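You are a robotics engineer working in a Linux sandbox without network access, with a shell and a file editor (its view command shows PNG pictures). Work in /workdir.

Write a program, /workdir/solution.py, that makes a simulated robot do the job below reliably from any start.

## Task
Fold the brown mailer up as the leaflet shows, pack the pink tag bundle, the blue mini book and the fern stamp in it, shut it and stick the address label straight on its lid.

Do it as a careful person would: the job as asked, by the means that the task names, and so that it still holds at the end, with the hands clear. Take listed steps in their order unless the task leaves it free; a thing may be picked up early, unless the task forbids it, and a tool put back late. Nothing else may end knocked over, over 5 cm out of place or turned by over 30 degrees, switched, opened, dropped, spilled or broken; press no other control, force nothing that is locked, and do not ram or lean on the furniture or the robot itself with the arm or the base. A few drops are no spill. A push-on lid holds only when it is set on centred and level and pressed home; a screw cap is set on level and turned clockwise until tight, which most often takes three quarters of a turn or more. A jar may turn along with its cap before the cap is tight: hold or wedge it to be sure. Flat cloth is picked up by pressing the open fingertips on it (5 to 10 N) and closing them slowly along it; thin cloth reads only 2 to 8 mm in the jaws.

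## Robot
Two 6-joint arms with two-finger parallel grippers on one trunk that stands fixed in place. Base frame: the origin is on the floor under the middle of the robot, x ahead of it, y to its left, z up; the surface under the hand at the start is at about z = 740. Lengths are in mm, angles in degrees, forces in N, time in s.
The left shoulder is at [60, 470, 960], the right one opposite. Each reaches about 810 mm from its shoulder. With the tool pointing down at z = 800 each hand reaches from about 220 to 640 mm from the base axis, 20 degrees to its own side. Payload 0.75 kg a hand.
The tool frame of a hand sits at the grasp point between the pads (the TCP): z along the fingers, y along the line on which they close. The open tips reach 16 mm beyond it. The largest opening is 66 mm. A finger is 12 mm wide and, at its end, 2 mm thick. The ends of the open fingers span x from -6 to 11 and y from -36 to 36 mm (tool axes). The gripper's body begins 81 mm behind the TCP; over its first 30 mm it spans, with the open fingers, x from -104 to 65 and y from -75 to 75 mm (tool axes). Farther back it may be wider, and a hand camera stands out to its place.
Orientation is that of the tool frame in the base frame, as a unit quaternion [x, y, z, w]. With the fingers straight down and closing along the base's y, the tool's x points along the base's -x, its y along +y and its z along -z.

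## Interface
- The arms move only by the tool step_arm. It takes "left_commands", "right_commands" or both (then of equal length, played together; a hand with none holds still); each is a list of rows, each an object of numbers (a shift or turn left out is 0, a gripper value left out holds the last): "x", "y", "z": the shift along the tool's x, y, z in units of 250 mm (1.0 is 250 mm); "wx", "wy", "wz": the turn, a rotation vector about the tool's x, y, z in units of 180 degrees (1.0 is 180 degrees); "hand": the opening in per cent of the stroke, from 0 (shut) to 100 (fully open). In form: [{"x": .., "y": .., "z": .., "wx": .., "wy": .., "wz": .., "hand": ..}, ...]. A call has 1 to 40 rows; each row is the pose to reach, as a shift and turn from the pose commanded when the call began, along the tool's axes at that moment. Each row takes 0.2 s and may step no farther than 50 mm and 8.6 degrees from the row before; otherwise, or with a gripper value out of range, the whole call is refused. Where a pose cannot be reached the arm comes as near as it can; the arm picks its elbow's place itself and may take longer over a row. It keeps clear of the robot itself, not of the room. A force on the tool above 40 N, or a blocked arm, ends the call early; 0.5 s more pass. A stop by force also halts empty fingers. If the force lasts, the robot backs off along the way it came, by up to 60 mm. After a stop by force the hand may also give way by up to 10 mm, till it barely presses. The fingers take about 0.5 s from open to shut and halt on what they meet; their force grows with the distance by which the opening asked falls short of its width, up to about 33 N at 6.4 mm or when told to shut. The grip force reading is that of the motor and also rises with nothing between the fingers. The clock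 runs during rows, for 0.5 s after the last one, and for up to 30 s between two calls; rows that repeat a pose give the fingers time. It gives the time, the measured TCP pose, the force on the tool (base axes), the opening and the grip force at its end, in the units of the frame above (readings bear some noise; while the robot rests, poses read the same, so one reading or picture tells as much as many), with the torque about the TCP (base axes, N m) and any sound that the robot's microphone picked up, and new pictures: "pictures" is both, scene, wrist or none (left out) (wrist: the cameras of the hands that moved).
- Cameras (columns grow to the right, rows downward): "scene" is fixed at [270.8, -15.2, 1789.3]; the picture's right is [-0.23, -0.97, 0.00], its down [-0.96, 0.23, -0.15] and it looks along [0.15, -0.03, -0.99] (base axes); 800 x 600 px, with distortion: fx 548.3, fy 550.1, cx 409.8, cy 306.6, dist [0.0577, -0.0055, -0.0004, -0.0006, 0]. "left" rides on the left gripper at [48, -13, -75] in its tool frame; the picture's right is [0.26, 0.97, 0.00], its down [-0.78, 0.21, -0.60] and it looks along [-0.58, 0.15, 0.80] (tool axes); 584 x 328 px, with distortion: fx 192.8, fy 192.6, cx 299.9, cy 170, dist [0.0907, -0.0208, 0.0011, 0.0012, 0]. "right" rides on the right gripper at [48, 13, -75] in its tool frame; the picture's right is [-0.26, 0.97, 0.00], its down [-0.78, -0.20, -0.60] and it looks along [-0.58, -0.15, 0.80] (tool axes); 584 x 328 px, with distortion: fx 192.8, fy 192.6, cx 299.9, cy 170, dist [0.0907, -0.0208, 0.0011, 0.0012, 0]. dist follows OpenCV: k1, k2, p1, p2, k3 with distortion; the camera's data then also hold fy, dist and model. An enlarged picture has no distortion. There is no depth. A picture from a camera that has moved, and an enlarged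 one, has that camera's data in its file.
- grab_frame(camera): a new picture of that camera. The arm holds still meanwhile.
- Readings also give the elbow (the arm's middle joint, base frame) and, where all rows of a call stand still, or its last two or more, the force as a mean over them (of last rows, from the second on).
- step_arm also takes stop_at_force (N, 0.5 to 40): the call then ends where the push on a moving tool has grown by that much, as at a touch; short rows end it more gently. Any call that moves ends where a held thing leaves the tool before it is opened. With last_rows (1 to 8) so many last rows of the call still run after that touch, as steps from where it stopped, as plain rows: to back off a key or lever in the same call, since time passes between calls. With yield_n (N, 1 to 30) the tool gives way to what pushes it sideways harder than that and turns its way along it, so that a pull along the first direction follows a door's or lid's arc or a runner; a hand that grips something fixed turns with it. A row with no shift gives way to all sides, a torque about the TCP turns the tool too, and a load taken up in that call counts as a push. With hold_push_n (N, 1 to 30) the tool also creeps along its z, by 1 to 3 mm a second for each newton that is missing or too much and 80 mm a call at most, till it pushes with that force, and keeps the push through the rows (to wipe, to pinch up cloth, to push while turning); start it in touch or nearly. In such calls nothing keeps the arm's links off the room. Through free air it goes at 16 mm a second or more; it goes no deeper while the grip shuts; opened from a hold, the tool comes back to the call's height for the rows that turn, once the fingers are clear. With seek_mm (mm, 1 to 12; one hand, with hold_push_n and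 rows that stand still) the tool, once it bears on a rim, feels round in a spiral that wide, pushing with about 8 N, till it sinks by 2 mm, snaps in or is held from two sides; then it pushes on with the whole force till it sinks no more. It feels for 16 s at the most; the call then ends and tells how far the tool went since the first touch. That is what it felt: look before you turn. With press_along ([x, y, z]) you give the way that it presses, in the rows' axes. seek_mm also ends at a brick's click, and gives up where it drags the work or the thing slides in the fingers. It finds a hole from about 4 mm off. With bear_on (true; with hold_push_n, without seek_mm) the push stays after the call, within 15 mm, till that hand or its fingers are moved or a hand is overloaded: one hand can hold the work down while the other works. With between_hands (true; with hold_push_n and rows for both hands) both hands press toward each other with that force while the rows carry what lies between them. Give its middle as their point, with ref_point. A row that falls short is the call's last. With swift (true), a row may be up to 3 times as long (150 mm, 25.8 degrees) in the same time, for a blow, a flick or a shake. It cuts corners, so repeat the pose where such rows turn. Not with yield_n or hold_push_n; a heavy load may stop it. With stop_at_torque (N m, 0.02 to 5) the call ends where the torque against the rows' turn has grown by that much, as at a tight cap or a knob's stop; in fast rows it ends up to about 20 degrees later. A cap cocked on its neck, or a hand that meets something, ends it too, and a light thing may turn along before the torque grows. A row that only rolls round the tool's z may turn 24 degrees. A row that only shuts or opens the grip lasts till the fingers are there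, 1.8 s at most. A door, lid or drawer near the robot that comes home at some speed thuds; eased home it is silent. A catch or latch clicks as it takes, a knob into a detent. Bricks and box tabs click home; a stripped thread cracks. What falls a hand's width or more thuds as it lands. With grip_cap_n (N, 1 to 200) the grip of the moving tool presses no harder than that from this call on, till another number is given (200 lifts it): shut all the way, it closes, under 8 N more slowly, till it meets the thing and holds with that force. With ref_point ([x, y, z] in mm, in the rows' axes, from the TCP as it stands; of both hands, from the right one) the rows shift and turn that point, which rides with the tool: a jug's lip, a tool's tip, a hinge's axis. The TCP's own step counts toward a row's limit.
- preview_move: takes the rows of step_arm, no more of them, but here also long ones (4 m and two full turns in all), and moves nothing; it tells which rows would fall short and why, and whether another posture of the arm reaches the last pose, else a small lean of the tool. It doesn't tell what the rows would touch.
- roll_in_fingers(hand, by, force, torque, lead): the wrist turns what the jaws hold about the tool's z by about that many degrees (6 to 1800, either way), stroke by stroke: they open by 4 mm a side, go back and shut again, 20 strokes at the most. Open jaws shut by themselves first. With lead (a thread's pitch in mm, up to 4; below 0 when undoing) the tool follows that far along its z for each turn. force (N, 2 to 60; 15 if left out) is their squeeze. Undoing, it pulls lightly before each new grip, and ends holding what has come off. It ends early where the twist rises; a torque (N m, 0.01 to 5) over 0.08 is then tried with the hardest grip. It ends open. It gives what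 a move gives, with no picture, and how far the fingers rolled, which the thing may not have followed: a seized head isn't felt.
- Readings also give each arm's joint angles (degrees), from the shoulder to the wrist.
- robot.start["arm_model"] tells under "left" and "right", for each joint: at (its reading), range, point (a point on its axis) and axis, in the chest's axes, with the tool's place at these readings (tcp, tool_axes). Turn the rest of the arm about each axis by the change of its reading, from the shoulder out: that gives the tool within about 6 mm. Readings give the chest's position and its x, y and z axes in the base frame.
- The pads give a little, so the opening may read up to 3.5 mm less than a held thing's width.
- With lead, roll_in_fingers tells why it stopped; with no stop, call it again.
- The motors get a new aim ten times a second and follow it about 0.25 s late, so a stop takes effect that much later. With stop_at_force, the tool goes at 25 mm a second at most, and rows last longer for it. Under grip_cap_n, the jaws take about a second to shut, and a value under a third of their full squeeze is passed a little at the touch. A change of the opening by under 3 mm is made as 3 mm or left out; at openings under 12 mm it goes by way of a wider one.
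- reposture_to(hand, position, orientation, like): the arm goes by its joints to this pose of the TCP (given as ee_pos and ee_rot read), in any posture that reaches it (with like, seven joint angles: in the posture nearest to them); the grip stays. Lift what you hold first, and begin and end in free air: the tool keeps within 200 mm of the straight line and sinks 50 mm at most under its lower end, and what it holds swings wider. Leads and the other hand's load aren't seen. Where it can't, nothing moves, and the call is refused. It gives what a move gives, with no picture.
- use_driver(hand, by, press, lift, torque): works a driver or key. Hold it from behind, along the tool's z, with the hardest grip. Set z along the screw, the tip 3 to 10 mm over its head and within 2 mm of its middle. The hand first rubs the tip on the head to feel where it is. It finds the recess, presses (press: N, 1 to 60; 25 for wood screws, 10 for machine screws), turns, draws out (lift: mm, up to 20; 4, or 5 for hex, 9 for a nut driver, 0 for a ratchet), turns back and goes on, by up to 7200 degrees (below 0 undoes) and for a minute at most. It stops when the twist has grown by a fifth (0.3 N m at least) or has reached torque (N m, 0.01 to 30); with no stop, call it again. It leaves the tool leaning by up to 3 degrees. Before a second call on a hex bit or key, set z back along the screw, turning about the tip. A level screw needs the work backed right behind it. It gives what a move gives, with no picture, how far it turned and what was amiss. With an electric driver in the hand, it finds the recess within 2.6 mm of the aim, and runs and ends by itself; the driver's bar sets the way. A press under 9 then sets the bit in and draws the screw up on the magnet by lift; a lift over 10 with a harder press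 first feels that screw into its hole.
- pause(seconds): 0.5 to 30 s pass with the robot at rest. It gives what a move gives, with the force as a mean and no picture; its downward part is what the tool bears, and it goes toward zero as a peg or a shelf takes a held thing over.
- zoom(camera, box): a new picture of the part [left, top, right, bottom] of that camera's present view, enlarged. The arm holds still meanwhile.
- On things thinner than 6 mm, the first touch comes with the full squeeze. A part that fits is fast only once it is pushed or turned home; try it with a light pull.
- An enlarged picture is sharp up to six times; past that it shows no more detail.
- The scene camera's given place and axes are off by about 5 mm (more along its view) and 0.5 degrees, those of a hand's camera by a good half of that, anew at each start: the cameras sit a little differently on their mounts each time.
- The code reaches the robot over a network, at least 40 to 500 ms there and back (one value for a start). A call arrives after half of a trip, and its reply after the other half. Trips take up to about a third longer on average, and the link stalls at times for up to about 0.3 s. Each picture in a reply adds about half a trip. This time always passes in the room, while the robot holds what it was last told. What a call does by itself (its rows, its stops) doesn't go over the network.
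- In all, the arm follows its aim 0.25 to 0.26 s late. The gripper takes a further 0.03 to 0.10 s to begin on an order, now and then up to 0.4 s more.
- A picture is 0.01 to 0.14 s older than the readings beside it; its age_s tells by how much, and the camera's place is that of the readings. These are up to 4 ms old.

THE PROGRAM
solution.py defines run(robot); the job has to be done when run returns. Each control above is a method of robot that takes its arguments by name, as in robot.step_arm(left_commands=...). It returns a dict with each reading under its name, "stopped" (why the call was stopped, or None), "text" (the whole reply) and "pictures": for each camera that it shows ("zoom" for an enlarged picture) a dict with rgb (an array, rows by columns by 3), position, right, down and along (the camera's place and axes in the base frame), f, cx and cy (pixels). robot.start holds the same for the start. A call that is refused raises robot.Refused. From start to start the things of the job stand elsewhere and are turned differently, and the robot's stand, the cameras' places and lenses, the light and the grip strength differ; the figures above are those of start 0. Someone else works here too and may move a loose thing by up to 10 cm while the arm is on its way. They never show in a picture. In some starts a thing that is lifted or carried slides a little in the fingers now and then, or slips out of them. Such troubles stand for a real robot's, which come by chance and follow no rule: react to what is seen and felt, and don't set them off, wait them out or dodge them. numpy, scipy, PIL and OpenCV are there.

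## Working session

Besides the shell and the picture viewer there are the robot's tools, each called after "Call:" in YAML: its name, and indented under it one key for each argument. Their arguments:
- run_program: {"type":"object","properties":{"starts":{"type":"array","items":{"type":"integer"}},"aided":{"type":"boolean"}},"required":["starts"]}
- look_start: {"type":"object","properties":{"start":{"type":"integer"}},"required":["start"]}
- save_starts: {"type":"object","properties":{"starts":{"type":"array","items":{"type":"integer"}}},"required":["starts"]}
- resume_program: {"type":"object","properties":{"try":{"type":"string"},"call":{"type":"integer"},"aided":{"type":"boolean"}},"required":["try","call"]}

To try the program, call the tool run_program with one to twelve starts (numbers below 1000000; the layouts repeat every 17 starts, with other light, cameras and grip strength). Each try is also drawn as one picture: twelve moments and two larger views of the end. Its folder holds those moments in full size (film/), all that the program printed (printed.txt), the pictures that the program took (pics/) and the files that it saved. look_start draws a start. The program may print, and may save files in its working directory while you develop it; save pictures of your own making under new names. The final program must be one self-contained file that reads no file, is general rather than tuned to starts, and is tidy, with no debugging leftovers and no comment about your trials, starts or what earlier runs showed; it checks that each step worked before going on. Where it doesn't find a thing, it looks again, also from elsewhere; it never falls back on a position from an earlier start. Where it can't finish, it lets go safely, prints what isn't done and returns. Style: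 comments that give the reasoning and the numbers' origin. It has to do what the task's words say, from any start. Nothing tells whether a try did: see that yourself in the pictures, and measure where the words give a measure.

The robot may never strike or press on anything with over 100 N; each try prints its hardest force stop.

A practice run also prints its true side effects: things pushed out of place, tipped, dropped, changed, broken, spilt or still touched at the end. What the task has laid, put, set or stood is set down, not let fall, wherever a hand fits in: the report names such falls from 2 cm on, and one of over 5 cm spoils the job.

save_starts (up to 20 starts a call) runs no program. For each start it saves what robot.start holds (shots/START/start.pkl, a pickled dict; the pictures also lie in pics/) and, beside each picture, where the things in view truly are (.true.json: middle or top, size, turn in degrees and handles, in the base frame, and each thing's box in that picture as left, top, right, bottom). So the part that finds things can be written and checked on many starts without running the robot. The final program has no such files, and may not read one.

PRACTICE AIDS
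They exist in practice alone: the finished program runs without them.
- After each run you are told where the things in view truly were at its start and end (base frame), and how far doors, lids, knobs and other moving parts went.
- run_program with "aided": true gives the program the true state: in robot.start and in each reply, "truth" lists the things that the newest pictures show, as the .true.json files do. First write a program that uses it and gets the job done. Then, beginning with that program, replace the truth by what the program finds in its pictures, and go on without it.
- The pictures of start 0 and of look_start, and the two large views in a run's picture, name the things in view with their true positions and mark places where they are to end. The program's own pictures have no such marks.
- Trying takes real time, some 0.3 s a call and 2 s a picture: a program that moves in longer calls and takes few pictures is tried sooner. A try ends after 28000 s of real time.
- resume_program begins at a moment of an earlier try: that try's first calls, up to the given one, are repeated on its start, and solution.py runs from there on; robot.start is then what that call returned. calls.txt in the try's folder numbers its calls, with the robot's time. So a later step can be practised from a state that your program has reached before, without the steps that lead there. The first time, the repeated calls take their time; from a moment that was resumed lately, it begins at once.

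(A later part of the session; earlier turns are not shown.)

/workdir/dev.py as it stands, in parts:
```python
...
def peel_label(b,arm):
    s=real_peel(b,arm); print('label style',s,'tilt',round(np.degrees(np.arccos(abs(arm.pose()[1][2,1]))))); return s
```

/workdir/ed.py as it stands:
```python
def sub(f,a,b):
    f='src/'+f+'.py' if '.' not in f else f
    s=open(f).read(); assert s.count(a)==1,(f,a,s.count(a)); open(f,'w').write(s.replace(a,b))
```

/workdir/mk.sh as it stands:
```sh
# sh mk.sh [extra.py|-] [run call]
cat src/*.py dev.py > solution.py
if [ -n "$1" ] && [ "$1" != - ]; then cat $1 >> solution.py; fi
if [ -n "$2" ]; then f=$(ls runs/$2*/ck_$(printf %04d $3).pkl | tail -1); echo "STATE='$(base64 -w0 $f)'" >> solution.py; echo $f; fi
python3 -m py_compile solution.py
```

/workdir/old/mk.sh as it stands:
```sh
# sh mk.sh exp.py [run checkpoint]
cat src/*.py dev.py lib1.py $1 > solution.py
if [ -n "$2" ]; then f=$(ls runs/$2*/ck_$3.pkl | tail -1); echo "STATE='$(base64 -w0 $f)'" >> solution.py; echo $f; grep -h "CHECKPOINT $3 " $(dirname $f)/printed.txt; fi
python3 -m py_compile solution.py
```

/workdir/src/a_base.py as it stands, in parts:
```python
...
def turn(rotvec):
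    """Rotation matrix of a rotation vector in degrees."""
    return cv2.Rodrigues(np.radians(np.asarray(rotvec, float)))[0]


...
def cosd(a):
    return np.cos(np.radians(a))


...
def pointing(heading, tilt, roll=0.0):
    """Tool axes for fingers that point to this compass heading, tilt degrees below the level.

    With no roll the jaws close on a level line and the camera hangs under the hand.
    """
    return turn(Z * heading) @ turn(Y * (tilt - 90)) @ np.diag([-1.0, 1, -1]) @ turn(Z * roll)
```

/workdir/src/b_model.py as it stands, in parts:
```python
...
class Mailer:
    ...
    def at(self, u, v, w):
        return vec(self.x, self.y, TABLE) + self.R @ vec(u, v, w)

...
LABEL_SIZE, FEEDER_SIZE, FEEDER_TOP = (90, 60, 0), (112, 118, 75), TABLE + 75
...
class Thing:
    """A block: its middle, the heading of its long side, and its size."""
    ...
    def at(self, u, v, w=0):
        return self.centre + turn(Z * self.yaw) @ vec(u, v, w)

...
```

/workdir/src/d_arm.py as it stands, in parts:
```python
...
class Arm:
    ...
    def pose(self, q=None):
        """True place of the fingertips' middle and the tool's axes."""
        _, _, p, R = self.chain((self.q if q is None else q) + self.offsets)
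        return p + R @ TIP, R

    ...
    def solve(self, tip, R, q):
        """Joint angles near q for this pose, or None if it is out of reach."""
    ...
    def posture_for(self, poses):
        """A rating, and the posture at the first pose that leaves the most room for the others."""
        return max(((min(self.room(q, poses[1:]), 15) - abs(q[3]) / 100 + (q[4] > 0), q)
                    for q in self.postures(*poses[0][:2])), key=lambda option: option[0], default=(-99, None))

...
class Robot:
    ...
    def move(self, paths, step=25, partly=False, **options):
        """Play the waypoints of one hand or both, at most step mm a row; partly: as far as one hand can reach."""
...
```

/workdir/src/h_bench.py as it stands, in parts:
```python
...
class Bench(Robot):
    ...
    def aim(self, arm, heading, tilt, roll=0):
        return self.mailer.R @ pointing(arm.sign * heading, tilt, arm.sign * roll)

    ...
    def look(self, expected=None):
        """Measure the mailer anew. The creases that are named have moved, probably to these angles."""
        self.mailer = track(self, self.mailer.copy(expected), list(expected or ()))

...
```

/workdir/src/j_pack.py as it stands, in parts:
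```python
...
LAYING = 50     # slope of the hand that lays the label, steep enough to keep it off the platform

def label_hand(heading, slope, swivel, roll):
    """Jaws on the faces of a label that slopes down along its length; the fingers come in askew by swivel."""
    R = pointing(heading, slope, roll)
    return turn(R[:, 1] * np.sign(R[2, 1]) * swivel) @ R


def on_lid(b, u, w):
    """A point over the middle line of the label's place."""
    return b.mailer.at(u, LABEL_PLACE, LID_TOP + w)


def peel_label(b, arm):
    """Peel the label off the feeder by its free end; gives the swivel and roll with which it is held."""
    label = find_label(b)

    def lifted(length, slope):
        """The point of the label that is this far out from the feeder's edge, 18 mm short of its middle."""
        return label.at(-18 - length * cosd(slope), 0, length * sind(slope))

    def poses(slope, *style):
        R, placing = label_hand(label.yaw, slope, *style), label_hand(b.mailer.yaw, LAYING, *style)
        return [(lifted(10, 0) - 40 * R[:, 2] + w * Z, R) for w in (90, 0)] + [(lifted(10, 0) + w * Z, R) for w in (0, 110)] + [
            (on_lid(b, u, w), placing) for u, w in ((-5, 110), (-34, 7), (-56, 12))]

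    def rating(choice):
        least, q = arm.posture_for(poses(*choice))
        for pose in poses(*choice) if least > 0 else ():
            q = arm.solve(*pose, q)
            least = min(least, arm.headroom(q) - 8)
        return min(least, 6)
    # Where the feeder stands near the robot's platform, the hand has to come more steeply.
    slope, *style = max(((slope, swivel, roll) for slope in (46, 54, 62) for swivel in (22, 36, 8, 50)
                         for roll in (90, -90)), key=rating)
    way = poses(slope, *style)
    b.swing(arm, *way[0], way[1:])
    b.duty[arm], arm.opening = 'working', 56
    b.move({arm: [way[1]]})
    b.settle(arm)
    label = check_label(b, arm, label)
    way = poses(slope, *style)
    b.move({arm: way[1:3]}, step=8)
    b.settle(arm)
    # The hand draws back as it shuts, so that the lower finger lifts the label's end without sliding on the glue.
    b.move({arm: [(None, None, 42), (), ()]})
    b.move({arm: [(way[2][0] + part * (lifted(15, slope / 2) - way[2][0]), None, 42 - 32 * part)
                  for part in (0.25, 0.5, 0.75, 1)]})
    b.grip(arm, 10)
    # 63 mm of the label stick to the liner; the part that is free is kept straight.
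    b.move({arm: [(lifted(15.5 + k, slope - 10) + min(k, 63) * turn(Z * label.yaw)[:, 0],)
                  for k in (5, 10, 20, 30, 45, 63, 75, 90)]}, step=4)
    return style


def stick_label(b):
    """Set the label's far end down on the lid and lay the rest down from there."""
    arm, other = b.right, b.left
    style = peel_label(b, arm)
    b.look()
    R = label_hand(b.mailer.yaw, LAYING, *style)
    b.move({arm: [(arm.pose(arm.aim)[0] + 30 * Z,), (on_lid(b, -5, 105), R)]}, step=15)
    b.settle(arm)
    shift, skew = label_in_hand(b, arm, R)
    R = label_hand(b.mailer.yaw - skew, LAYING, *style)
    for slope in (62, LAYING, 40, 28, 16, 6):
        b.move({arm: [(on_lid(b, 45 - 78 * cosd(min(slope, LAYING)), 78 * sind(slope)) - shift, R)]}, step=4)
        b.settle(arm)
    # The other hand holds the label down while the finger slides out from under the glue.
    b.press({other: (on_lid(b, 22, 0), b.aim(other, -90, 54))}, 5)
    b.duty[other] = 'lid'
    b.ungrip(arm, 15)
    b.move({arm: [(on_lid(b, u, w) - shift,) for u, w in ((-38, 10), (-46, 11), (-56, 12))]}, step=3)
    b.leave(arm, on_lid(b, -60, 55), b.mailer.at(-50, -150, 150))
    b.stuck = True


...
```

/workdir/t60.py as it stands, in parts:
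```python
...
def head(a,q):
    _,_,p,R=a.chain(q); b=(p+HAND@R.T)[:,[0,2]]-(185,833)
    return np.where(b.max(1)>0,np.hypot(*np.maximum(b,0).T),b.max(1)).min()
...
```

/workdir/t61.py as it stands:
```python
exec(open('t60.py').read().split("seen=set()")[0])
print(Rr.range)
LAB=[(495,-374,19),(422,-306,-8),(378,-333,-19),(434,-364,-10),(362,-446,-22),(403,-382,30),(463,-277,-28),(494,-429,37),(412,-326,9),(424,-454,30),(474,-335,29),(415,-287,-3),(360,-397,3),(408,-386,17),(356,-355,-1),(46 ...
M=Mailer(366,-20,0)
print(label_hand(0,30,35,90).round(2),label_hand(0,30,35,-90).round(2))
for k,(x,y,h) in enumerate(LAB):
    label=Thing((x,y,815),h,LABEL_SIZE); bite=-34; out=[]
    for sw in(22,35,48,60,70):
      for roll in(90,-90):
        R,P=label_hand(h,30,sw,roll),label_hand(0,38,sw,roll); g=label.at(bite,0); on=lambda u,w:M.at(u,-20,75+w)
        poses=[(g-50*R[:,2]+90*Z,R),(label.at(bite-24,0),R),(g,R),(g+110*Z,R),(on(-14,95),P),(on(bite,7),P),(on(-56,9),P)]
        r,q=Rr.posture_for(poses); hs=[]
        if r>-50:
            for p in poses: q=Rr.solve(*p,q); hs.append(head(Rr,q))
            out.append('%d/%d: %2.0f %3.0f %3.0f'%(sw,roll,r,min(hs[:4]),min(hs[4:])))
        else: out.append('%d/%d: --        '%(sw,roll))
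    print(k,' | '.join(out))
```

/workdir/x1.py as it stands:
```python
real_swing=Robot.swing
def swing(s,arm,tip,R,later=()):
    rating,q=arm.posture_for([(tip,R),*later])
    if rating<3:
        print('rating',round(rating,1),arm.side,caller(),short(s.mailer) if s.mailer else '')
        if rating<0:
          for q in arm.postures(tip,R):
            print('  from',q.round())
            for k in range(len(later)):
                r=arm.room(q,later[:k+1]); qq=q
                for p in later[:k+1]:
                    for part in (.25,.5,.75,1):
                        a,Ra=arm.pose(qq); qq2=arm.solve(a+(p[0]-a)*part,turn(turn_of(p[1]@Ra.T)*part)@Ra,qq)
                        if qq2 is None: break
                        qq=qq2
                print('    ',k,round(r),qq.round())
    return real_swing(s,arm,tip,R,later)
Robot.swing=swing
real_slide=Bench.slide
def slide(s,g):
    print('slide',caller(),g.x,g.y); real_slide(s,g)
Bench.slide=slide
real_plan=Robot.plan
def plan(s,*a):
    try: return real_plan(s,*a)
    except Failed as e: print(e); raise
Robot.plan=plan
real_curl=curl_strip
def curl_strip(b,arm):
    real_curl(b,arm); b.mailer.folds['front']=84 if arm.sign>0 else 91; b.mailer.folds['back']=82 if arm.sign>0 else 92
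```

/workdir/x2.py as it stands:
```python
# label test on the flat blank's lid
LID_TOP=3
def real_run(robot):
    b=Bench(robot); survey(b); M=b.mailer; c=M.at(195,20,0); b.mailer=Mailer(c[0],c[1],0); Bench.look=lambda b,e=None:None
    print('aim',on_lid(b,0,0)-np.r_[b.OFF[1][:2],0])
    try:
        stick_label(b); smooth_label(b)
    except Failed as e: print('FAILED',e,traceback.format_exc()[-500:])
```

```bash
cd /workdir; cat > t63.py <<'E'
exec(open('t61.py').read().split("print(label_hand")[0])
on=lambda u,w:M.at(u,-20,75+w)
for lay in(38,44,50,56):
  out=[]
  for sw in(-20,-10,0,10,22,36,50,62):
    P=label_hand(0,lay,sw,90); poses=[(on(u,w),P) for u,w in((-5,110),(8,69),(-34,7),(-56,12),(-60,55))]
    r,q=Rr.posture_for(poses); hs=[]; qs=[]
    if r>-50:
        for p in poses: q=Rr.solve(*p,q); hs.append(head(Rr,q)); qs.append(q)
        out.append('%d: %2.0f h%3.0f j5 %3.0f'%(sw,r,min(hs),np.abs(np.array(qs)[:,4]).min()))
    else: out.append('%d: --   '%sw)
  print(lay,' | '.join(out))
for k,(x,y,h) in enumerate(LAB):
    label=Thing((x,y,815),h,LABEL_SIZE); out=[]
    for sl in(46,54):
      for sw in(-15,0,12,50,62):
        R,P=label_hand(h,sl,sw,90),label_hand(0,50,sw,90); g=label.at(-28,0)
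        poses=[(g-40*R[:,2]+90*Z,R),(g-40*R[:,2],R),(g,R),(g+110*Z,R),(on(-5,110),P),(on(-34,7),P),(on(-56,12),P)]
        r,q=Rr.posture_for(poses); hs=[]
        if r>-50:
            for p in poses: q=Rr.solve(*p,q); hs.append(head(Rr,q))
            out.append('%d/%d: %2.0f %3.0f'%(sl,sw,r,min(hs[:4])))
        else: out.append('%d/%d: --    '%(sl,sw))
    print(k,' | '.join(out))
E
python3 t63.py
```

```text
[[-175.  175.]
 [-104.   70.]
 [   2.  178.]
 [-175.  175.]
 [-105.  126.]
 [-175.  175.]]
38 -20: 14 h  1 j5  80 | -10: 14 h  0 j5  67 | 0: 14 h  2 j5  56 | 10: 15 h  1 j5  44 | 22: 15 h  2 j5  31 | 36: 10 h  5 j5  20 | 50: 14 h  2 j5  26 | 62: 15 h 18 j5  40
44 -20: 14 h  9 j5  79 | -10: 14 h  8 j5  65 | 0: 14 h  8 j5  53 | 10: 14 h  8 j5  41 | 22: 13 h  8 j5  26 | 36:  7 h  8 j5  13 | 50: 11 h  8 j5  21 | 62: 15 h 17 j5  37
50 -20: 14 h 17 j5  78 | -10: 14 h 18 j5  64 | 0: 14 h 21 j5  51 | 10: 14 h 18 j5  38 | 22: 10 h 17 j5  23 | 36:  4 h 17 j5   7 | 50:  9 h 18 j5  17 | 62: 15 h 19 j5  35
56 -20: 14 h 27 j5  79 | -10: 14 h 31 j5  64 | 0: 14 h 34 j5  50 | 10: 14 h 30 j5  36 | 22:  8 h 26 j5  19 | 36: -1 h 27 j5   1 | 50:  8 h 25 j5  16 | 62: 15 h 25 j5  34
0 46/-15:  7 117 | 46/0: -23 127 | 46/12: -35 137 | 46/50:  0 190 | 46/62: 15 214 | 54/-15:  6 135 | 54/0: -23 146 | 54/12: -34 156 | 54/50:  0 199 | 54/62: 15 216
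1 46/-15: 14  67 | 46/0: 14  63 | 46/12:  9  59 | 46/50:  5  58 | 46/62: 15  71 | 54/-15: 14  86 | 54/0: 12  82 | 54/12:  5  79 | 54/50:  0  72 | 54/62: 15  76
2 46/-15: 14  41 | 46/0: 14  32 | 46/12: 14  26 | 46/50:  6  10 | 46/62: 15   7 | 54/-15: 14  57 | 54/0: 14  50 | 54/12: 11  43 | 54/50: -0  16 | 54/62: 15  19
3 46/-15: 14  76 | 46/0: 13  71 | 46/12:  5  66 | 46/50:  3  67 | 46/62: 15  79 | 54/-15: 14  97 | 54/0: 10  92 | 54/12:  2  89 | 54/50:  0  80 | 54/62: 15  84
4 46/-15: 14  31 | 46/0: 14  24 | 46/12:  7  17 | 46/50:  4  -6 | 46/62: 15  -1 | 54/-15: 14  45 | 54/0: 12  37 | 54/12:  4  31 | 54/50:  0  10 | 54/62: 15   4
5 46/-15:  1  48 | 46/0: -24  62 | 46/12: -35  74 | 46/50:  0 131 | 46/62: 15 147 | 54/-15:  2  64 | 54/0: -23  78 | 54/12: -35  90 | 54/50:  0 132 | 54/62: 16 147
6 46/-15: 14 123 | 46/0: 14 105 | 46/12: 14  92 | 46/50:  8  67 | 46/62: 15  45 | 54/-15: 14 143 | 54/0: 14 125 | 54/12: 14 112 | 54/50:  8  86 | 54/62: 15  60
7 46/-15: -16 127 | 46/0: -24 148 | 46/12: -35 168 | 46/50:  0 233 | 46/62: 14 251 | 54/-15: -16 143 | 54/0: -23 165 | 54/12: -34 184 | 54/50:  0 239 | 54/62: 13 254
8 46/-15: 14  51 | 46/0:  7  57 | 46/12: -34  60 | 46/50:  0  82 | 46/62: 15 102 | 54/-15: 14  70 | 54/0:  5  75 | 54/12: -34  78 | 54/50:  0  94 | 54/62: 15 106
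9 46/-15: -16  60 | 46/0: -24  76 | 46/12: -35  90 | 46/50:  0 152 | 46/62: 16 168 | 54/-15: -16  81 | 54/0: -23  96 | 54/12: -35 108 | 54/50:  0 153 | 54/62: 16 168
10 46/-15:  4 101 | 46/0: -24 117 | 46/12: -35 133 | 46/50:  0 199 | 46/62: 15 216 | 54/-15:  4 120 | 54/0: -23 137 | 54/12: -34 152 | 54/50:  0 201 | 54/62: 15 216
11 46/-15: 14  60 | 46/0: 14  59 | 46/12:  8  56 | 46/50:  4  60 | 46/62: 15  74 | 54/-15: 14  79 | 54/0: 11  77 | 54/12:  4  76 | 54/50:  0  74 | 54/62: 15  79
12 46/-15: 14  17 | 46/0:  7  22 | 46/12: -34  20 | 46/50:  2  23 | 46/62: 15  34 | 54/-15: 14  33 | 54/0:  4  33 | 54/12: -34  34 | 54/50:  0  37 | 54/62: 15  40
13 46/-15: 10  48 | 46/0: -23  56 | 46/12: -35  63 | 46/50:  0  98 | 46/62: 15 121 | 54/-15:  9  65 | 54/0: -23  73 | 54/12: -34  80 | 54/50:  0 109 | 54/62: 15 125
14 46/-15: 14  17 | 46/0: 14  21 | 46/12:  4  17 | 46/50:  4  16 | 46/62: 15  20 | 54/-15: 14  30 | 54/0: 10  30 | 54/12:  1  30 | 54/50:  0  29 | 54/62: 15  28
15 46/-15: 14 104 | 46/0: 14  97 | 46/12:  6  93 | 46/50:  2  98 | 46/62: 15 102 | 54/-15: 14 126 | 54/0: 11 119 | 54/12:  3 114 | 54/50:  0 109 | 54/62: 15 114
16 46/-15:  6  28 | 46/0: -23  39 | 46/12: -35  48 | 46/50:  0  94 | 46/62: 15 113 | 54/-15:  6  45 | 54/0: -23  56 | 54/12: -34  64 | 54/50:  0  99 | 54/62: 15 113
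```

```bash
cd /workdir; cat > t63.py <<'E'
exec(open('t61.py').read().split("print(label_hand")[0])
for k,(x,y,h) in enumerate(LAB):
    label=Thing((x,y,815),h,LABEL_SIZE); out=[]
    for sl in(38,46):
      for sw in(0,-12,12,-24,22):
        R=label_hand(h,sl,sw,90); g=label.at(-28,0)
        poses=[(g-40*R[:,2]+70*Z,R),(g-40*R[:,2],R),(g,R),(g+110*Z,R)]
        r,q=Rr.posture_for(poses); hs=[]
        if r>-50:
            for p in poses: q=Rr.solve(*p,q); hs.append(head(Rr,q))
            out.append('%d/%d: %2.0f %3.0f'%(sl,sw,r,min(hs[:4])))
            if sw==0: q0=q
        else: out.append('%d/%d: --    '%(sl,sw))
    print('%2d'%k,' | '.join(out),q0[3:].round())
E
python3 t63.py
```

```text
[[-175.  175.]
 [-104.   70.]
 [   2.  178.]
 [-175.  175.]
 [-105.  126.]
 [-175.  175.]]
 0 38/0:  5 112 | 38/-12:  6 106 | 38/12: 14 123 | 38/-24: 14 102 | 38/22: 15 135 | 46/0:  5 127 | 46/-12:  4 119 | 46/12: 13 137 | 46/-24: 13 115 | 46/22: 15 148 [42. 12. 40.]
 1 38/0: 15  39 | 38/-12: 15  43 | 38/12: 13  38 | 38/-24: 15  49 | 38/22:  7  38 | 46/0: 14  63 | 46/-12: 14  66 | 46/12:  9  59 | 46/-24: 14  69 | 46/22:  3  56 [119. -40.   8.]
 2 38/0: 15  15 | 38/-12: 15  23 | 38/12: 15  10 | 38/-24: 15  28 | 38/22: 14  11 | 46/0: 14  32 | 46/-12: 14  39 | 46/12: 15  26 | 46/-24: 14  47 | 46/22: 11  20 [ -57.   52. -162.]
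 3 38/0: 15  49 | 38/-12: 15  54 | 38/12:  9  48 | 38/-24: 15  62 | 38/22:  6  48 | 46/0: 13  71 | 46/-12: 14  75 | 46/12:  5  66 | 46/-24: 14  80 | 46/22:  2  64 [118. -33.   2.]
 4 38/0: 14   7 | 38/-12: 15  12 | 38/12:  5   2 | 38/-24: 15  23 | 38/22: -1  -4 | 46/0: 14  24 | 46/-12: 14  30 | 46/12:  7  17 | 46/-24: 14  37 | 46/22: -0   9 [122. -42.   6.]
 5 38/0: 13  39 | 38/-12:  3  28 | 38/12: 15  54 | 38/-24: 11  17 | 38/22: 15  69 | 46/0: 11  62 | 46/-12: --     | 46/12: 15  74 | 46/-24: 10  38 | 46/22: 15  85 [59. 25. 10.]
 6 38/0: 15  89 | 38/-12: 15 104 | 38/12: 15  78 | 38/-24: 14 119 | 38/22: 15  72 | 46/0: 14 105 | 46/-12: 14 119 | 46/12: 15  92 | 46/-24: 14 136 | 46/22: 15  84 [127. -58.  16.]
 7 38/0: 15 135 | 38/-12: 12 118 | 38/12: 15 156 | 38/-24:  7  99 | 38/22: 15 176 | 46/0: 15 148 | 46/-12: 10 130 | 46/12: 15 168 | 46/-24:  1 117 | 46/22: 15 186 [60. 38. -4.]
 8 38/0: 10  33 | 38/-12: 14  30 | 38/12:  4  37 | 38/-24: 14  30 | 38/22: 11  41 | 46/0:  7  57 | 46/-12: 14  53 | 46/12:  3  60 | 46/-24: 14  48 | 46/22: 11  62 [122. -19. -16.]
 9 38/0: 15  57 | 38/-12: 12  44 | 38/12: 15  73 | 38/-24:  6  35 | 38/22: 15  89 | 46/0: 15  76 | 46/-12:  9  63 | 46/12: 15  90 | 46/-24:  1  51 | 46/22: 15 103 [62. 37. -6.]
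10 38/0:  8 103 | 38/-12:  4  91 | 38/12: 15 119 | 38/-24: 13  84 | 38/22: 15 136 | 46/0:  7 117 | 46/-12:  2 104 | 46/12: 15 133 | 46/-24: 11  94 | 46/22: 15 148 [54. 16. 23.]
11 38/0: 15  35 | 38/-12: 15  36 | 38/12: 12  35 | 38/-24: 14  38 | 38/22:  7  35 | 46/0: 14  59 | 46/-12: 14  60 | 46/12:  8  56 | 46/-24: 14  60 | 46/22:  1  55 [119. -37.   6.]
12 38/0:  4   1 | 38/-12: 11   2 | 38/12:  2   2 | 38/-24: 15   1 | 38/22:  5   4 | 46/0:  7  22 | 46/-12: 14  18 | 46/12:  5  20 | 46/-24: 14  16 | 46/22: 10  21 [133. -22. -28.]
13 38/0:  4  33 | 38/-12:  9  26 | 38/12: 15  40 | 38/-24: 14  22 | 38/22: 15  48 | 46/0:  3  56 | 46/-12:  7  50 | 46/12: 13  63 | 46/-24: 14  41 | 46/22: 15  68 [29. 11. 55.]
14 38/0: 13   1 | 38/-12: 15   2 | 38/12:  5   2 | 38/-24: 15   0 | 38/22:  2   0 | 46/0: 14  21 | 46/-12: 14  18 | 46/12:  4  17 | 46/-24: 14  17 | 46/22:  6  15 [121. -35.  -0.]
15 38/0: 15  80 | 38/-12: 14  85 | 38/12: 10  78 | 38/-24: 14  95 | 38/22:  6  79 | 46/0: 14  97 | 46/-12: 14 102 | 46/12:  6  93 | 46/-24: 14 110 | 46/22:  0  93 [119. -35.   2.]
16 38/0:  8  23 | 38/-12:  4  15 | 38/12: 15  30 | 38/-24: 10  12 | 38/22: 15  38 | 46/0:  8  39 | 46/-12:  3  30 | 46/12: 15  48 | 46/-24: 14  21 | 46/22: 15  57 [49. 19. 28.]
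```

```bash
cd /workdir; cat > e.py <<'E'
from ed import sub
sub('j_pack',"""    def poses(slope, *style):
        R, placing = label_hand(label.yaw, slope, *style), label_hand(b.mailer.yaw, LAYING, *style)
        return [(lifted(10, 0) - 40 * R[:, 2] + w * Z, R) for w in (90, 0)] + [(lifted(10, 0) + w * Z, R) for w in (0, 110)] + [
            (on_lid(b, u, w), placing) for u, w in ((-5, 110), (-34, 7), (-56, 12))]
""","""    def poses(slope, swivel):
        R, under = label_hand(label.yaw, slope, swivel), lifted(10, 0)
        return [(p, R) for p in (under - 40 * R[:, 2] + 90 * Z, under - 40 * R[:, 2], under, under + 160 * Z)]
""")
sub('j_pack',"""        return min(least, 6)
""","""        return min(least, 7)
""")
sub('j_pack',"""    slope, *style = max(((slope, swivel, roll) for slope in (46, 54, 62) for swivel in (22, 36, 8, 50)
                         for roll in (90, -90)), key=rating)
    way = poses(slope, *style)
""","""    slope, swivel = max(((slope, swivel) for slope in (46, 54, 62) for swivel in (0, 14, -14)), key=rating)
    way = poses(slope, swivel)
""")
sub('j_pack',"    way = poses(slope, *style)\n","    way = poses(slope, swivel)\n")
sub('j_pack',"    return style\n","    b.move({arm: way[3:]}, step=15)\n    return swivel\n")
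sub('j_pack',"gives the swivel and roll with","gives the swivel with")
sub('j_pack',"""    style = peel_label(b, arm)
    b.look()
    R = label_hand(b.mailer.yaw, LAYING, *style)
    b.move({arm: [(arm.pose(arm.aim)[0] + 30 * Z,), (on_lid(b, -5, 105), R)]}, step=15)
""","""    swivel = peel_label(b, arm)
    b.look()
    R = label_hand(b.mailer.yaw, LAYING, swivel)
    b.swing(arm, on_lid(b, 0, 160), R, [(on_lid(b, u, w), R) for u, w in ((8, 70), (-34, 7), (-56, 12))])
    b.move({arm: [(on_lid(b, 0, 100),)]}, step=15)
""")
sub('j_pack',"LAYING, *style)","LAYING, swivel)")
sub('j_pack',"def label_hand(heading, slope, swivel, roll):","def label_hand(heading, slope, swivel):")
sub('j_pack',"""    R = pointing(heading, slope, roll)
    return turn(R[:, 1] * np.sign(R[2, 1]) * swivel) @ R""","""    return pointing(heading, slope, 90) @ turn(Y * swivel)""")
sub('j_pack',"(on_lid(b, 22, 0), b.aim(other, -90, 54))","(on_lid(b, 26, 0), b.aim(other, -100, 54))")
sub('x2.py',"c=M.at(195,20,0)","c=M.at((425-M.x)/cosd(M.yaw),40,0)")
E
PYTHONPATH=. python3 e.py; sh mk.sh x1.py; time python3 mock.py 4 14 13 7 | grep -v '^     \|^  from\|^slide\|roll_strip\|raise_back\|bend_back'; sh mk.sh x2.py;  python3 mock.py 4 14 13 7
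```

```text
label style 0 tilt 46
The mailer is folded, packed, shut and labelled.

start 4 t 1374 calls 720
label style 0 tilt 46
The mailer is folded, packed, shut and labelled.

start 14 t 1351 calls 706
MOCK call 653 move<move<peel_label right feeder 5
label style 14 tilt 46
The mailer is folded, packed, shut and labelled.

start 13 t 1350 calls 706
label style 0 tilt 46
The mailer is folded, packed, shut and labelled.

start 7 t 1351 calls 707
aim [416.  -15.4 743. ]
label style 0 tilt 46

start 4 t 112 calls 60
aim [438.  -40.3 743. ]
label style 0 tilt 46
MOCK call 57 move<move<smooth_label left limit [ 49.  66.  37.  19.  57. -49.]

start 14 t 113 calls 60
aim [440.  -39.8 743. ]
MOCK call 16 move<move<peel_label right feeder 5
label style 14 tilt 46

start 13 t 113 calls 60
aim [409.4  48.2 743. ]
label style 0 tilt 46

start 7 t 113 calls 60
real	0m51.575s
user	0m51.311s
sys	0m0.448s
```

Call:
run_program:
  starts: [4,14,13,7]
  aided: true

```text
start 4: the program ran to its end; ended at 215 s after 148 calls; force stops 0; side effects: none; picture: runs/061_start4/film.png
truly, at the start (base frame, mm): brown mailer middle [301.0, -63.0, 741.0], turned -77.0 degrees; pink tag bundle middle [423.0, 306.0, 748.0], turned -69.0 degrees; brown mailer inside top [305.0, -62.0, 743.0], turned -77.0 degrees; blue mini book middle [547.0, 287.0, 748.0], turned 21.0 degrees; fern stamp middle [307.0, 278.0, 748.0], turned -53.0 degrees; address label middle [362.0, -446.0, 815.0], turned -112.0 degrees; brown mailer left back ear middle [368.0, 74.0, 741.0], turned to 0.0 degrees (shut 90.0, open 0.0); brown mailer left lid wing middle [465.0, 88.0, 741.0], turned to 0.0 degrees (shut 90.0, open 0.0); brown mailer left inner wall middle [253.0, 141.0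, 741.0], turned to 0.0 degrees (shut 90.0, open 0.0); brown mailer back wall middle [397.0, -40.0, 741.0], turned to -0.0 degrees (shut 90.0, open 0.0); brown mailer left wall top middle [262.0, 103.0, 741.0], turned to 0.0 degrees (shut 90.0, open 0.0); brown mailer right outer wall middle [331.0, -189.0, 741.0], turned to 0.0 degrees (shut 90.0, open 0.0); brown mailer right back ear middle [422.0, -155.0, 741.0], turned to 0.0 degrees (shut 90.0, open 0.0); brown mailer left outer wall middle [271.0, 64.0, 741.0], turned to 0.0 degrees (shut 90.0, open 0.0); brown mailer right wall top middle [340.0, -228.0, 741.0], turned to 0.0 degrees (shut 90.0, open 0.0); brown mailer front wall middle [206.0, -85.0, 741.0], turned to 0.0 degrees (shut 90.0, open 0.0)
truly, at the end (base frame, mm): brown mailer middle [306.0, -66.0, 741.0], turned -77.0 degrees; pink tag bundle middle [423.0, 306.0, 748.0], turned -69.0 degrees; brown mailer inside top [310.0, -66.0, 743.0], turned -77.0 degrees; blue mini book middle [547.0, 287.0, 748.0], turned 21.0 degrees; fern stamp middle [307.0, 278.0, 748.0], turned -53.0 degrees; address label middle [418.0, -20.0, 744.0], turned -90.0 degrees; brown mailer right inner wall middle [354.0, -270.0, 742.0], turned to -0.0 degrees (shut 90.0, open 0.0); brown mailer right wall top middle [345.0, -232.0, 742.0], turned to -0.0 degrees (shut 90.0, open 0.0); brown mailer right outer wall middle [336.0, -193.0, 742.0], turned to 0.0 degrees (shut 90.0, open 0.0); brown mailer right front ear middle [239.0, -203.0, 742.0], turned to 0.0 degrees (shut 90.0, open 0.0); label feeder middle [398.0, -460.0, 777.0], turned -112.0 degrees; brown mailer right back ear middle [427.0, -159.0, 742.0], turned to 0.0 degrees (shut 90.0, open 0.0); brown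 mailer left inner wall middle [258.0, 137.0, 742.0], turned to -0.0 degrees (shut 90.0, open 0.0); brown mailer left wall top middle [267.0, 99.0, 742.0], turned to -0.0 degrees (shut 90.0, open 0.0); brown mailer front wall middle [211.0, -89.0, 741.0], turned to -0.0 degrees (shut 90.0, open 0.0); brown mailer left back ear middle [374.0, 70.0, 742.0], turned to 0.0 degrees (shut 90.0, open 0.0)
truly, parts that move: brown mailer left back ear turns from 90 (shut) to 0 (open) degrees: 0 at the start, 0 to 0 on the way, 0 at the end; brown mailer left lid wing turns from 90 (shut) to 0 (open) degrees: 0 at the start, 0 to 0 on the way, 0 at the end; brown mailer left inner wall turns from 90 (shut) to 0 (open) degrees: 0 at the start, 0 to 0 on the way, -0 at the end; brown mailer back wall turns from 90 (shut) to 0 (open) degrees: -0 at the start, -0 to -0 on the way, 0 at the end; brown mailer left wall top turns from 90 (shut) to 0 (open) degrees: 0 at the start, 0 to 0 on the way, -0 at the end; brown mailer right outer wall turns from 90 (shut) to 0 (open) degrees: 0 at the start, 0 to 0 on the way, 0 at the end; brown mailer right back ear turns from 90 (shut) to 0 (open) degrees: 0 at the start, 0 to 0 on the way, 0 at the end; brown mailer left outer wall turns from 90 (shut) to 0 (open) degrees: 0 at the start, 0 to 0 on the way, 0 at the end

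start 14: the program ran to its end; ended at 216 s after 150 calls; force stops 0; side effects: none; picture: runs/061_start14/film.png
truly, at the start (base frame, mm): brown mailer middle [291.0, -12.0, 741.0], turned -109.0 degrees; pink tag bundle middle [417.0, 371.0, 748.0], turned 78.0 degrees; brown mailer inside top [295.0, -13.0, 743.0], turned -109.0 degrees; blue mini book middle [528.0, 382.0, 748.0], turned -106.0 degrees; fern stamp middle [305.0, 394.0, 748.0], turned 147.0 degrees; address label middle [356.0, -355.0, 815.0], turned -91.0 degrees; brown mailer left inner wall middle [359.0, 185.0, 741.0], turned to 0.0 degrees (shut 90.0, open 0.0); brown mailer left wall top middle [346.0, 148.0, 741.0], turned to 0.0 degrees (shut 90.0, open 0.0); brown mailer back wall middle [383.0, -44.0, 741.0], turned to -0.0 degrees (shut 90.0, open 0.0); brown mailer front wall middle [198.0, 20.0, 741.0], turned to 0.0 degrees (shut 90.0, open 0.0); brown mailer left outer wall middle [333.0, 111.0, 741.0], turned to 0.0 degrees (shut 90.0, open 0.0); brown mailer right outer wall middle [248.0, -135.0, 741.0], turned to 0.0 degrees (shut 90.0, open 0.0); brown mailer left front ear middle [238.0, 131.0, 741.0], turned to -0.0 degrees (shut 90.0, open 0.0); brown mailer right back ear middle [344.0, -155.0, 741.0], turned to 0.0 degrees (shut 90.0, open 0.0); brown mailer right wall top middle [235.0, -173.0, 741.0], turned to 0.0 degrees (shut 90.0, open 0.0); brown mailer left back ear middle [421.0, 67.0, 741.0], turned to 0.0 degrees (shut 90.0, open 0.0)
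truly, at the end (base frame, mm): brown mailer middle [295.0, -13.0, 741.0], turned -109.0 degrees; pink tag bundle middle [417.0, 371.0, 748.0], turned 78.0 degrees; brown mailer inside top [298.0, -15.0, 743.0], turned -109.0 degrees; blue mini book middle [528.0, 382.0, 748.0], turned -106.0 degrees; fern stamp middle [305.0, 394.0, 748.0], turned 147.0 degrees; address label middle [436.0, -42.0, 743.0], turned -90.0 degrees; label feeder middle [394.0, -356.0, 777.0], turned -91.0 degrees; brown mailer left inner wall middle [363.0, 184.0, 742.0], turned to -0.0 degrees (shut 90.0, open 0.0); brown mailer right inner wall middle [226.0, -211.0, 742.0], turned to -0.0 degrees (shut 90.0, open 0.0); brown mailer left wall top middle [350.0, 147.0, 742.0], turned to -0.0 degrees (shut 90.0, open 0.0); brown mailer right wall top middle [239.0, -174.0, 742.0], turned to -0.0 degrees (shut 90.0, open 0.0); brown mailer right back ear middle [348.0, -156.0, 742.0], turned to 0.2 degrees (shut 90.0, open 0.0); brown mailer left front ear middle [242.0, 129.0, 742.0], turned to 0.0 degrees (shut 90.0, open 0.0); brown mailer left outer wall middle [337.0, 109.0, 742.0], turned to 0.0 degrees (shut 90.0, open 0.0); brown mailer right outer wall middle [252.0, -136.0, 742.0], turned to 0.1 degrees (shut 90.0, open 0.0); brown mailer right lid wing middle [443.0, -180.0, 742.0], turned to 0.2 degrees (shut 90.0, open 0.0)
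truly, parts that move: brown mailer left inner wall turns from 90 (shut) to 0 (open) degrees: 0 at the start, 0 to 0 on the way, -0 at the end; brown mailer left wall top turns from 90 (shut) to 0 (open) degrees: 0 at the start, 0 to 0 on the way, -0 at the end; brown mailer back wall turns from 90 (shut) to 0 (open) degrees: -0 at the start, -0 to -0 on the way, 0 at the end; brown mailer front wall turns from 90 (shut) to 0 (open) degrees: 0 at the start, 0 to 0 on the way, -0 at the end; brown mailer left outer wall turns from 90 (shut) to 0 (open) degrees: 0 at the start, 0 to 0 on the way, 0 at the end; brown mailer right outer wall turns from 90 (shut) to 0 (open) degrees: 0 at the start, 0 to 0.2 on the way, 0.1 at the end; brown mailer left front ear turns from 90 (shut) to 0 (open) degrees: -0 at the start, -0 to -0 on the way, 0 at the end; brown mailer right back ear turns from 90 (shut) to 0 (open) degrees: 0 at the start, 0 to 0.2 on the way, 0.2 at the end

start 13: the program ran to its end; ended at 203 s after 157 calls; force stops 0; side effects: none; picture: runs/061_start13/film.png
truly, at the start (base frame, mm): brown mailer middle [314.0, -12.0, 741.0], turned -112.0 degrees; pink tag bundle middle [476.0, 329.0, 748.0], turned -91.0 degrees; brown mailer inside top [317.0, -13.0, 743.0], turned -112.0 degrees; blue mini book middle [547.0, 353.0, 748.0], turned -86.0 degrees; fern stamp middle [371.0, 286.0, 748.0], turned -13.0 degrees; address label middle [408.0, -386.0, 815.0], turned -73.0 degrees; brown mailer right outer wall middle [265.0, -132.0, 741.0], turned to 0.0 degrees (shut 90.0, open 0.0); brown mailer right front ear middle [180.0, -85.0, 741.0], turned to -0.0 degrees (shut 90.0, open 0.0); brown mailer left inner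 wall middle [392.0, 182.0, 741.0], turned to 0.0 degrees (shut 90.0, open 0.0); brown mailer right wall top middle [250.0, -169.0, 741.0], turned to 0.0 degrees (shut 90.0, open 0.0); brown mailer front wall middle [223.0, 25.0, 741.0], turned to 0.0 degrees (shut 90.0, open 0.0); brown mailer right back ear middle [360.0, -157.0, 741.0], turned to 0.0 degrees (shut 90.0, open 0.0); brown mailer back wall middle [405.0, -48.0, 741.0], turned to -0.0 degrees (shut 90.0, open 0.0); brown mailer left wall top middle [377.0, 146.0, 741.0], turned to 0.0 degrees (shut 90.0, open 0.0); brown mailer right inner wall middle [236.0, -205.0, 741.0], turned to 0.0 degrees (shut 90.0, open 0.0); brown mailer left outer wall middle [362.0, 109.0, 741.0], turned to 0.0 degrees (shut 90.0, open 0.0)
truly, at the end (base frame, mm): brown mailer middle [320.0, -13.0, 742.0], turned -113.0 degrees; pink tag bundle middle [476.0, 329.0, 748.0], turned -91.0 degrees; brown mailer inside top [323.0, -15.0, 743.0], turned -113.0 degrees; blue mini book middle [547.0, 353.0, 748.0], turned -86.0 degrees; fern stamp middle [371.0, 286.0, 748.0], turned -13.0 degrees; address label middle [444.0, -44.0, 743.0], turned -90.0 degrees; label feeder middle [444.0, -374.0, 777.0], turned -72.0 degrees; brown mailer right inner wall middle [238.0, -206.0, 742.0], turned to -0.0 degrees (shut 90.0, open 0.0); brown mailer left inner wall middle [401.0, 179.0, 742.0], turned to -0.0 degrees (shut 90.0, open 0.0); brown mailer right wall top middle [254.0, -170.0, 742.0], turned to -0.0 degrees (shut 90.0, open 0.0); brown mailer left wall top middle [386.0, 143.0, 742.0], turned to -0.0 degrees (shut 90.0, open 0.0); brown mailer left front ear middle [276.0, 133.0, 742.0], turned to 0.1 degrees (shut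 90.0, open 0.0); brown mailer right back ear middle [363.0, -159.0, 742.0], turned to 0.2 degrees (shut 90.0, open 0.0); brown mailer right outer wall middle [269.0, -133.0, 742.0], turned to 0.0 degrees (shut 90.0, open 0.0); brown mailer left outer wall middle [370.0, 106.0, 742.0], turned to 0.0 degrees (shut 90.0, open 0.0); brown mailer right lid wing middle [456.0, -190.0, 742.0], turned to 0.2 degrees (shut 90.0, open 0.0)
truly, parts that move: brown mailer right outer wall turns from 90 (shut) to 0 (open) degrees: 0 at the start, 0 to 0.2 on the way, 0 at the end; brown mailer right front ear turns from 90 (shut) to 0 (open) degrees: -0 at the start, -0 to -0 on the way, -0 at the end; brown mailer left inner wall turns from 90 (shut) to 0 (open) degrees: 0 at the start, 0 to 0 on the way, -0 at the end; brown mailer right wall top turns from 90 (shut) to 0 (open) degrees: 0 at the start, 0 to 0 on the way, -0 at the end; brown mailer front wall turns from 90 (shut) to 0 (open) degrees: 0 at the start, 0 to 0 on the way, 0 at the end; brown mailer right back ear turns from 90 (shut) to 0 (open) degrees: 0 at the start, 0 to 0.2 on the way, 0.2 at the end; brown mailer back wall turns from 90 (shut) to 0 (open) degrees: -0 at the start, -0 to -0 on the way, -0 at the end; brown mailer left wall top turns from 90 (shut) to 0 (open) degrees: 0 at the start, 0 to 0 on the way, -0 at the end

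start 7: the program ran to its end; ended at 203 s after 149 calls; force stops 0; side effects: none; picture: runs/061_start7/film.png
truly, at the start (base frame, mm): brown mailer middle [311.0, -17.0, 741.0], turned -67.0 degrees; pink tag bundle middle [466.0, 357.0, 748.0], turned -101.0 degrees; brown mailer inside top [314.0, -15.0, 743.0], turned -67.0 degrees; blue mini book middle [568.0, 340.0, 748.0], turned -75.0 degrees; fern stamp middle [354.0, 334.0, 748.0], turned -9.0 degrees; address label middle [494.0, -429.0, 815.0], turned -53.0 degrees; brown mailer right outer wall middle [360.0, -137.0, 741.0], turned to 0.0 degrees (shut 90.0, open 0.0); brown mailer right wall top middle [376.0, -173.0, 741.0], turned to 0.0 degrees (shut 90.0, open 0.0); brown mailer right front ear middle [266.0, -162.0, 741.0], turned to -0.0 degrees (shut 90.0, open 0.0); brown mailer right back ear middle [445.0, -88.0, 741.0], turned to 0.0 degrees (shut 90.0, open 0.0); brown mailer front wall middle [220.0, -54.0, 741.0], turned to 0.0 degrees (shut 90.0, open 0.0); brown mailer back wall middle [401.0, 21.0, 741.0], turned to -0.0 degrees (shut 90.0, open 0.0); brown mailer right inner wall middle [391.0, -210.0, 741.0], turned to 0.0 degrees (shut 90.0, open 0.0); brown mailer left lid wing middle [448.0, 159.0, 741.0], turned to 0.0 degrees (shut 90.0, open 0.0); brown mailer left back ear middle [355.0, 129.0, 741.0], turned to 0.0 degrees (shut 90.0, open 0.0); brown mailer right lid wing middle [532.0, -43.0, 741.0], turned to 0.0 degrees (shut 90.0, open 0.0)
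truly, at the end (base frame, mm): brown mailer middle [311.0, -12.0, 742.0], turned -68.0 degrees; pink tag bundle middle [466.0, 357.0, 748.0], turned -101.0 degrees; brown mailer inside top [314.0, -11.0, 743.0], turned -68.0 degrees; blue mini book middle [568.0, 340.0, 748.0], turned -75.0 degrees; fern stamp middle [354.0, 334.0, 748.0], turned -9.0 degrees; address label middle [409.0, 50.0, 743.0], turned -90.0 degrees; brown mailer right inner wall middle [391.0, -206.0, 742.0], turned to -0.0 degrees (shut 90.0, open 0.0); brown mailer right wall top middle [376.0, -169.0, 742.0], turned to -0.0 degrees (shut 90.0, open 0.0); brown mailer right front ear middle [266.0, -158.0, 742.0], turned to 0.0 degrees (shut 90.0, open 0.0); brown mailer right outer wall middle [360.0, -133.0, 742.0], turned to 0.0 degrees (shut 90.0, open 0.0); brown mailer left inner wall middle [231.0, 181.0, 742.0], turned to -0.0 degrees (shut 90.0, open 0.0); label feeder middle [525.0, -406.0, 777.0], turned -53.0 degrees; brown mailer left wall top middle [246.0, 145.0, 742.0], turned to -0.0 degrees (shut 90.0, open 0.0); brown mailer right back ear middle [445.0, -84.0, 742.0], turned to 0.0 degrees (shut 90.0, open 0.0); brown mailer left back ear middle [355.0, 133.0, 742.0], turned to 0.0 degrees (shut 90.0, open 0.0); brown mailer front wall middle [220.0, -50.0, 741.0], turned to 0.0 degrees (shut 90.0, open 0.0)
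truly, parts that move: brown mailer right outer wall turns from 90 (shut) to 0 (open) degrees: 0 at the start, 0 to 0 on the way, 0 at the end; brown mailer right wall top turns from 90 (shut) to 0 (open) degrees: 0 at the start, 0 to 0 on the way, -0 at the end; brown mailer right front ear turns from 90 (shut) to 0 (open) degrees: -0 at the start, -0 to -0 on the way, 0 at the end; brown mailer right back ear turns from 90 (shut) to 0 (open) degrees: 0 at the start, 0 to 0 on the way, 0 at the end; brown mailer front wall turns from 90 (shut) to 0 (open) degrees: 0 at the start, 0 to 0 on the way, 0 at the end; brown mailer back wall turns from 90 (shut) to 0 (open) degrees: -0 at the start, -0 to -0 on the way, -0 at the end; brown mailer right inner wall turns from 90 (shut) to 0 (open) degrees: 0 at the start, 0 to 0 on the way, -0 at the end; brown mailer left lid wing turns from 90 (shut) to 0 (open) degrees: 0 at the start, 0 to 0 on the way, 0 at the end
```

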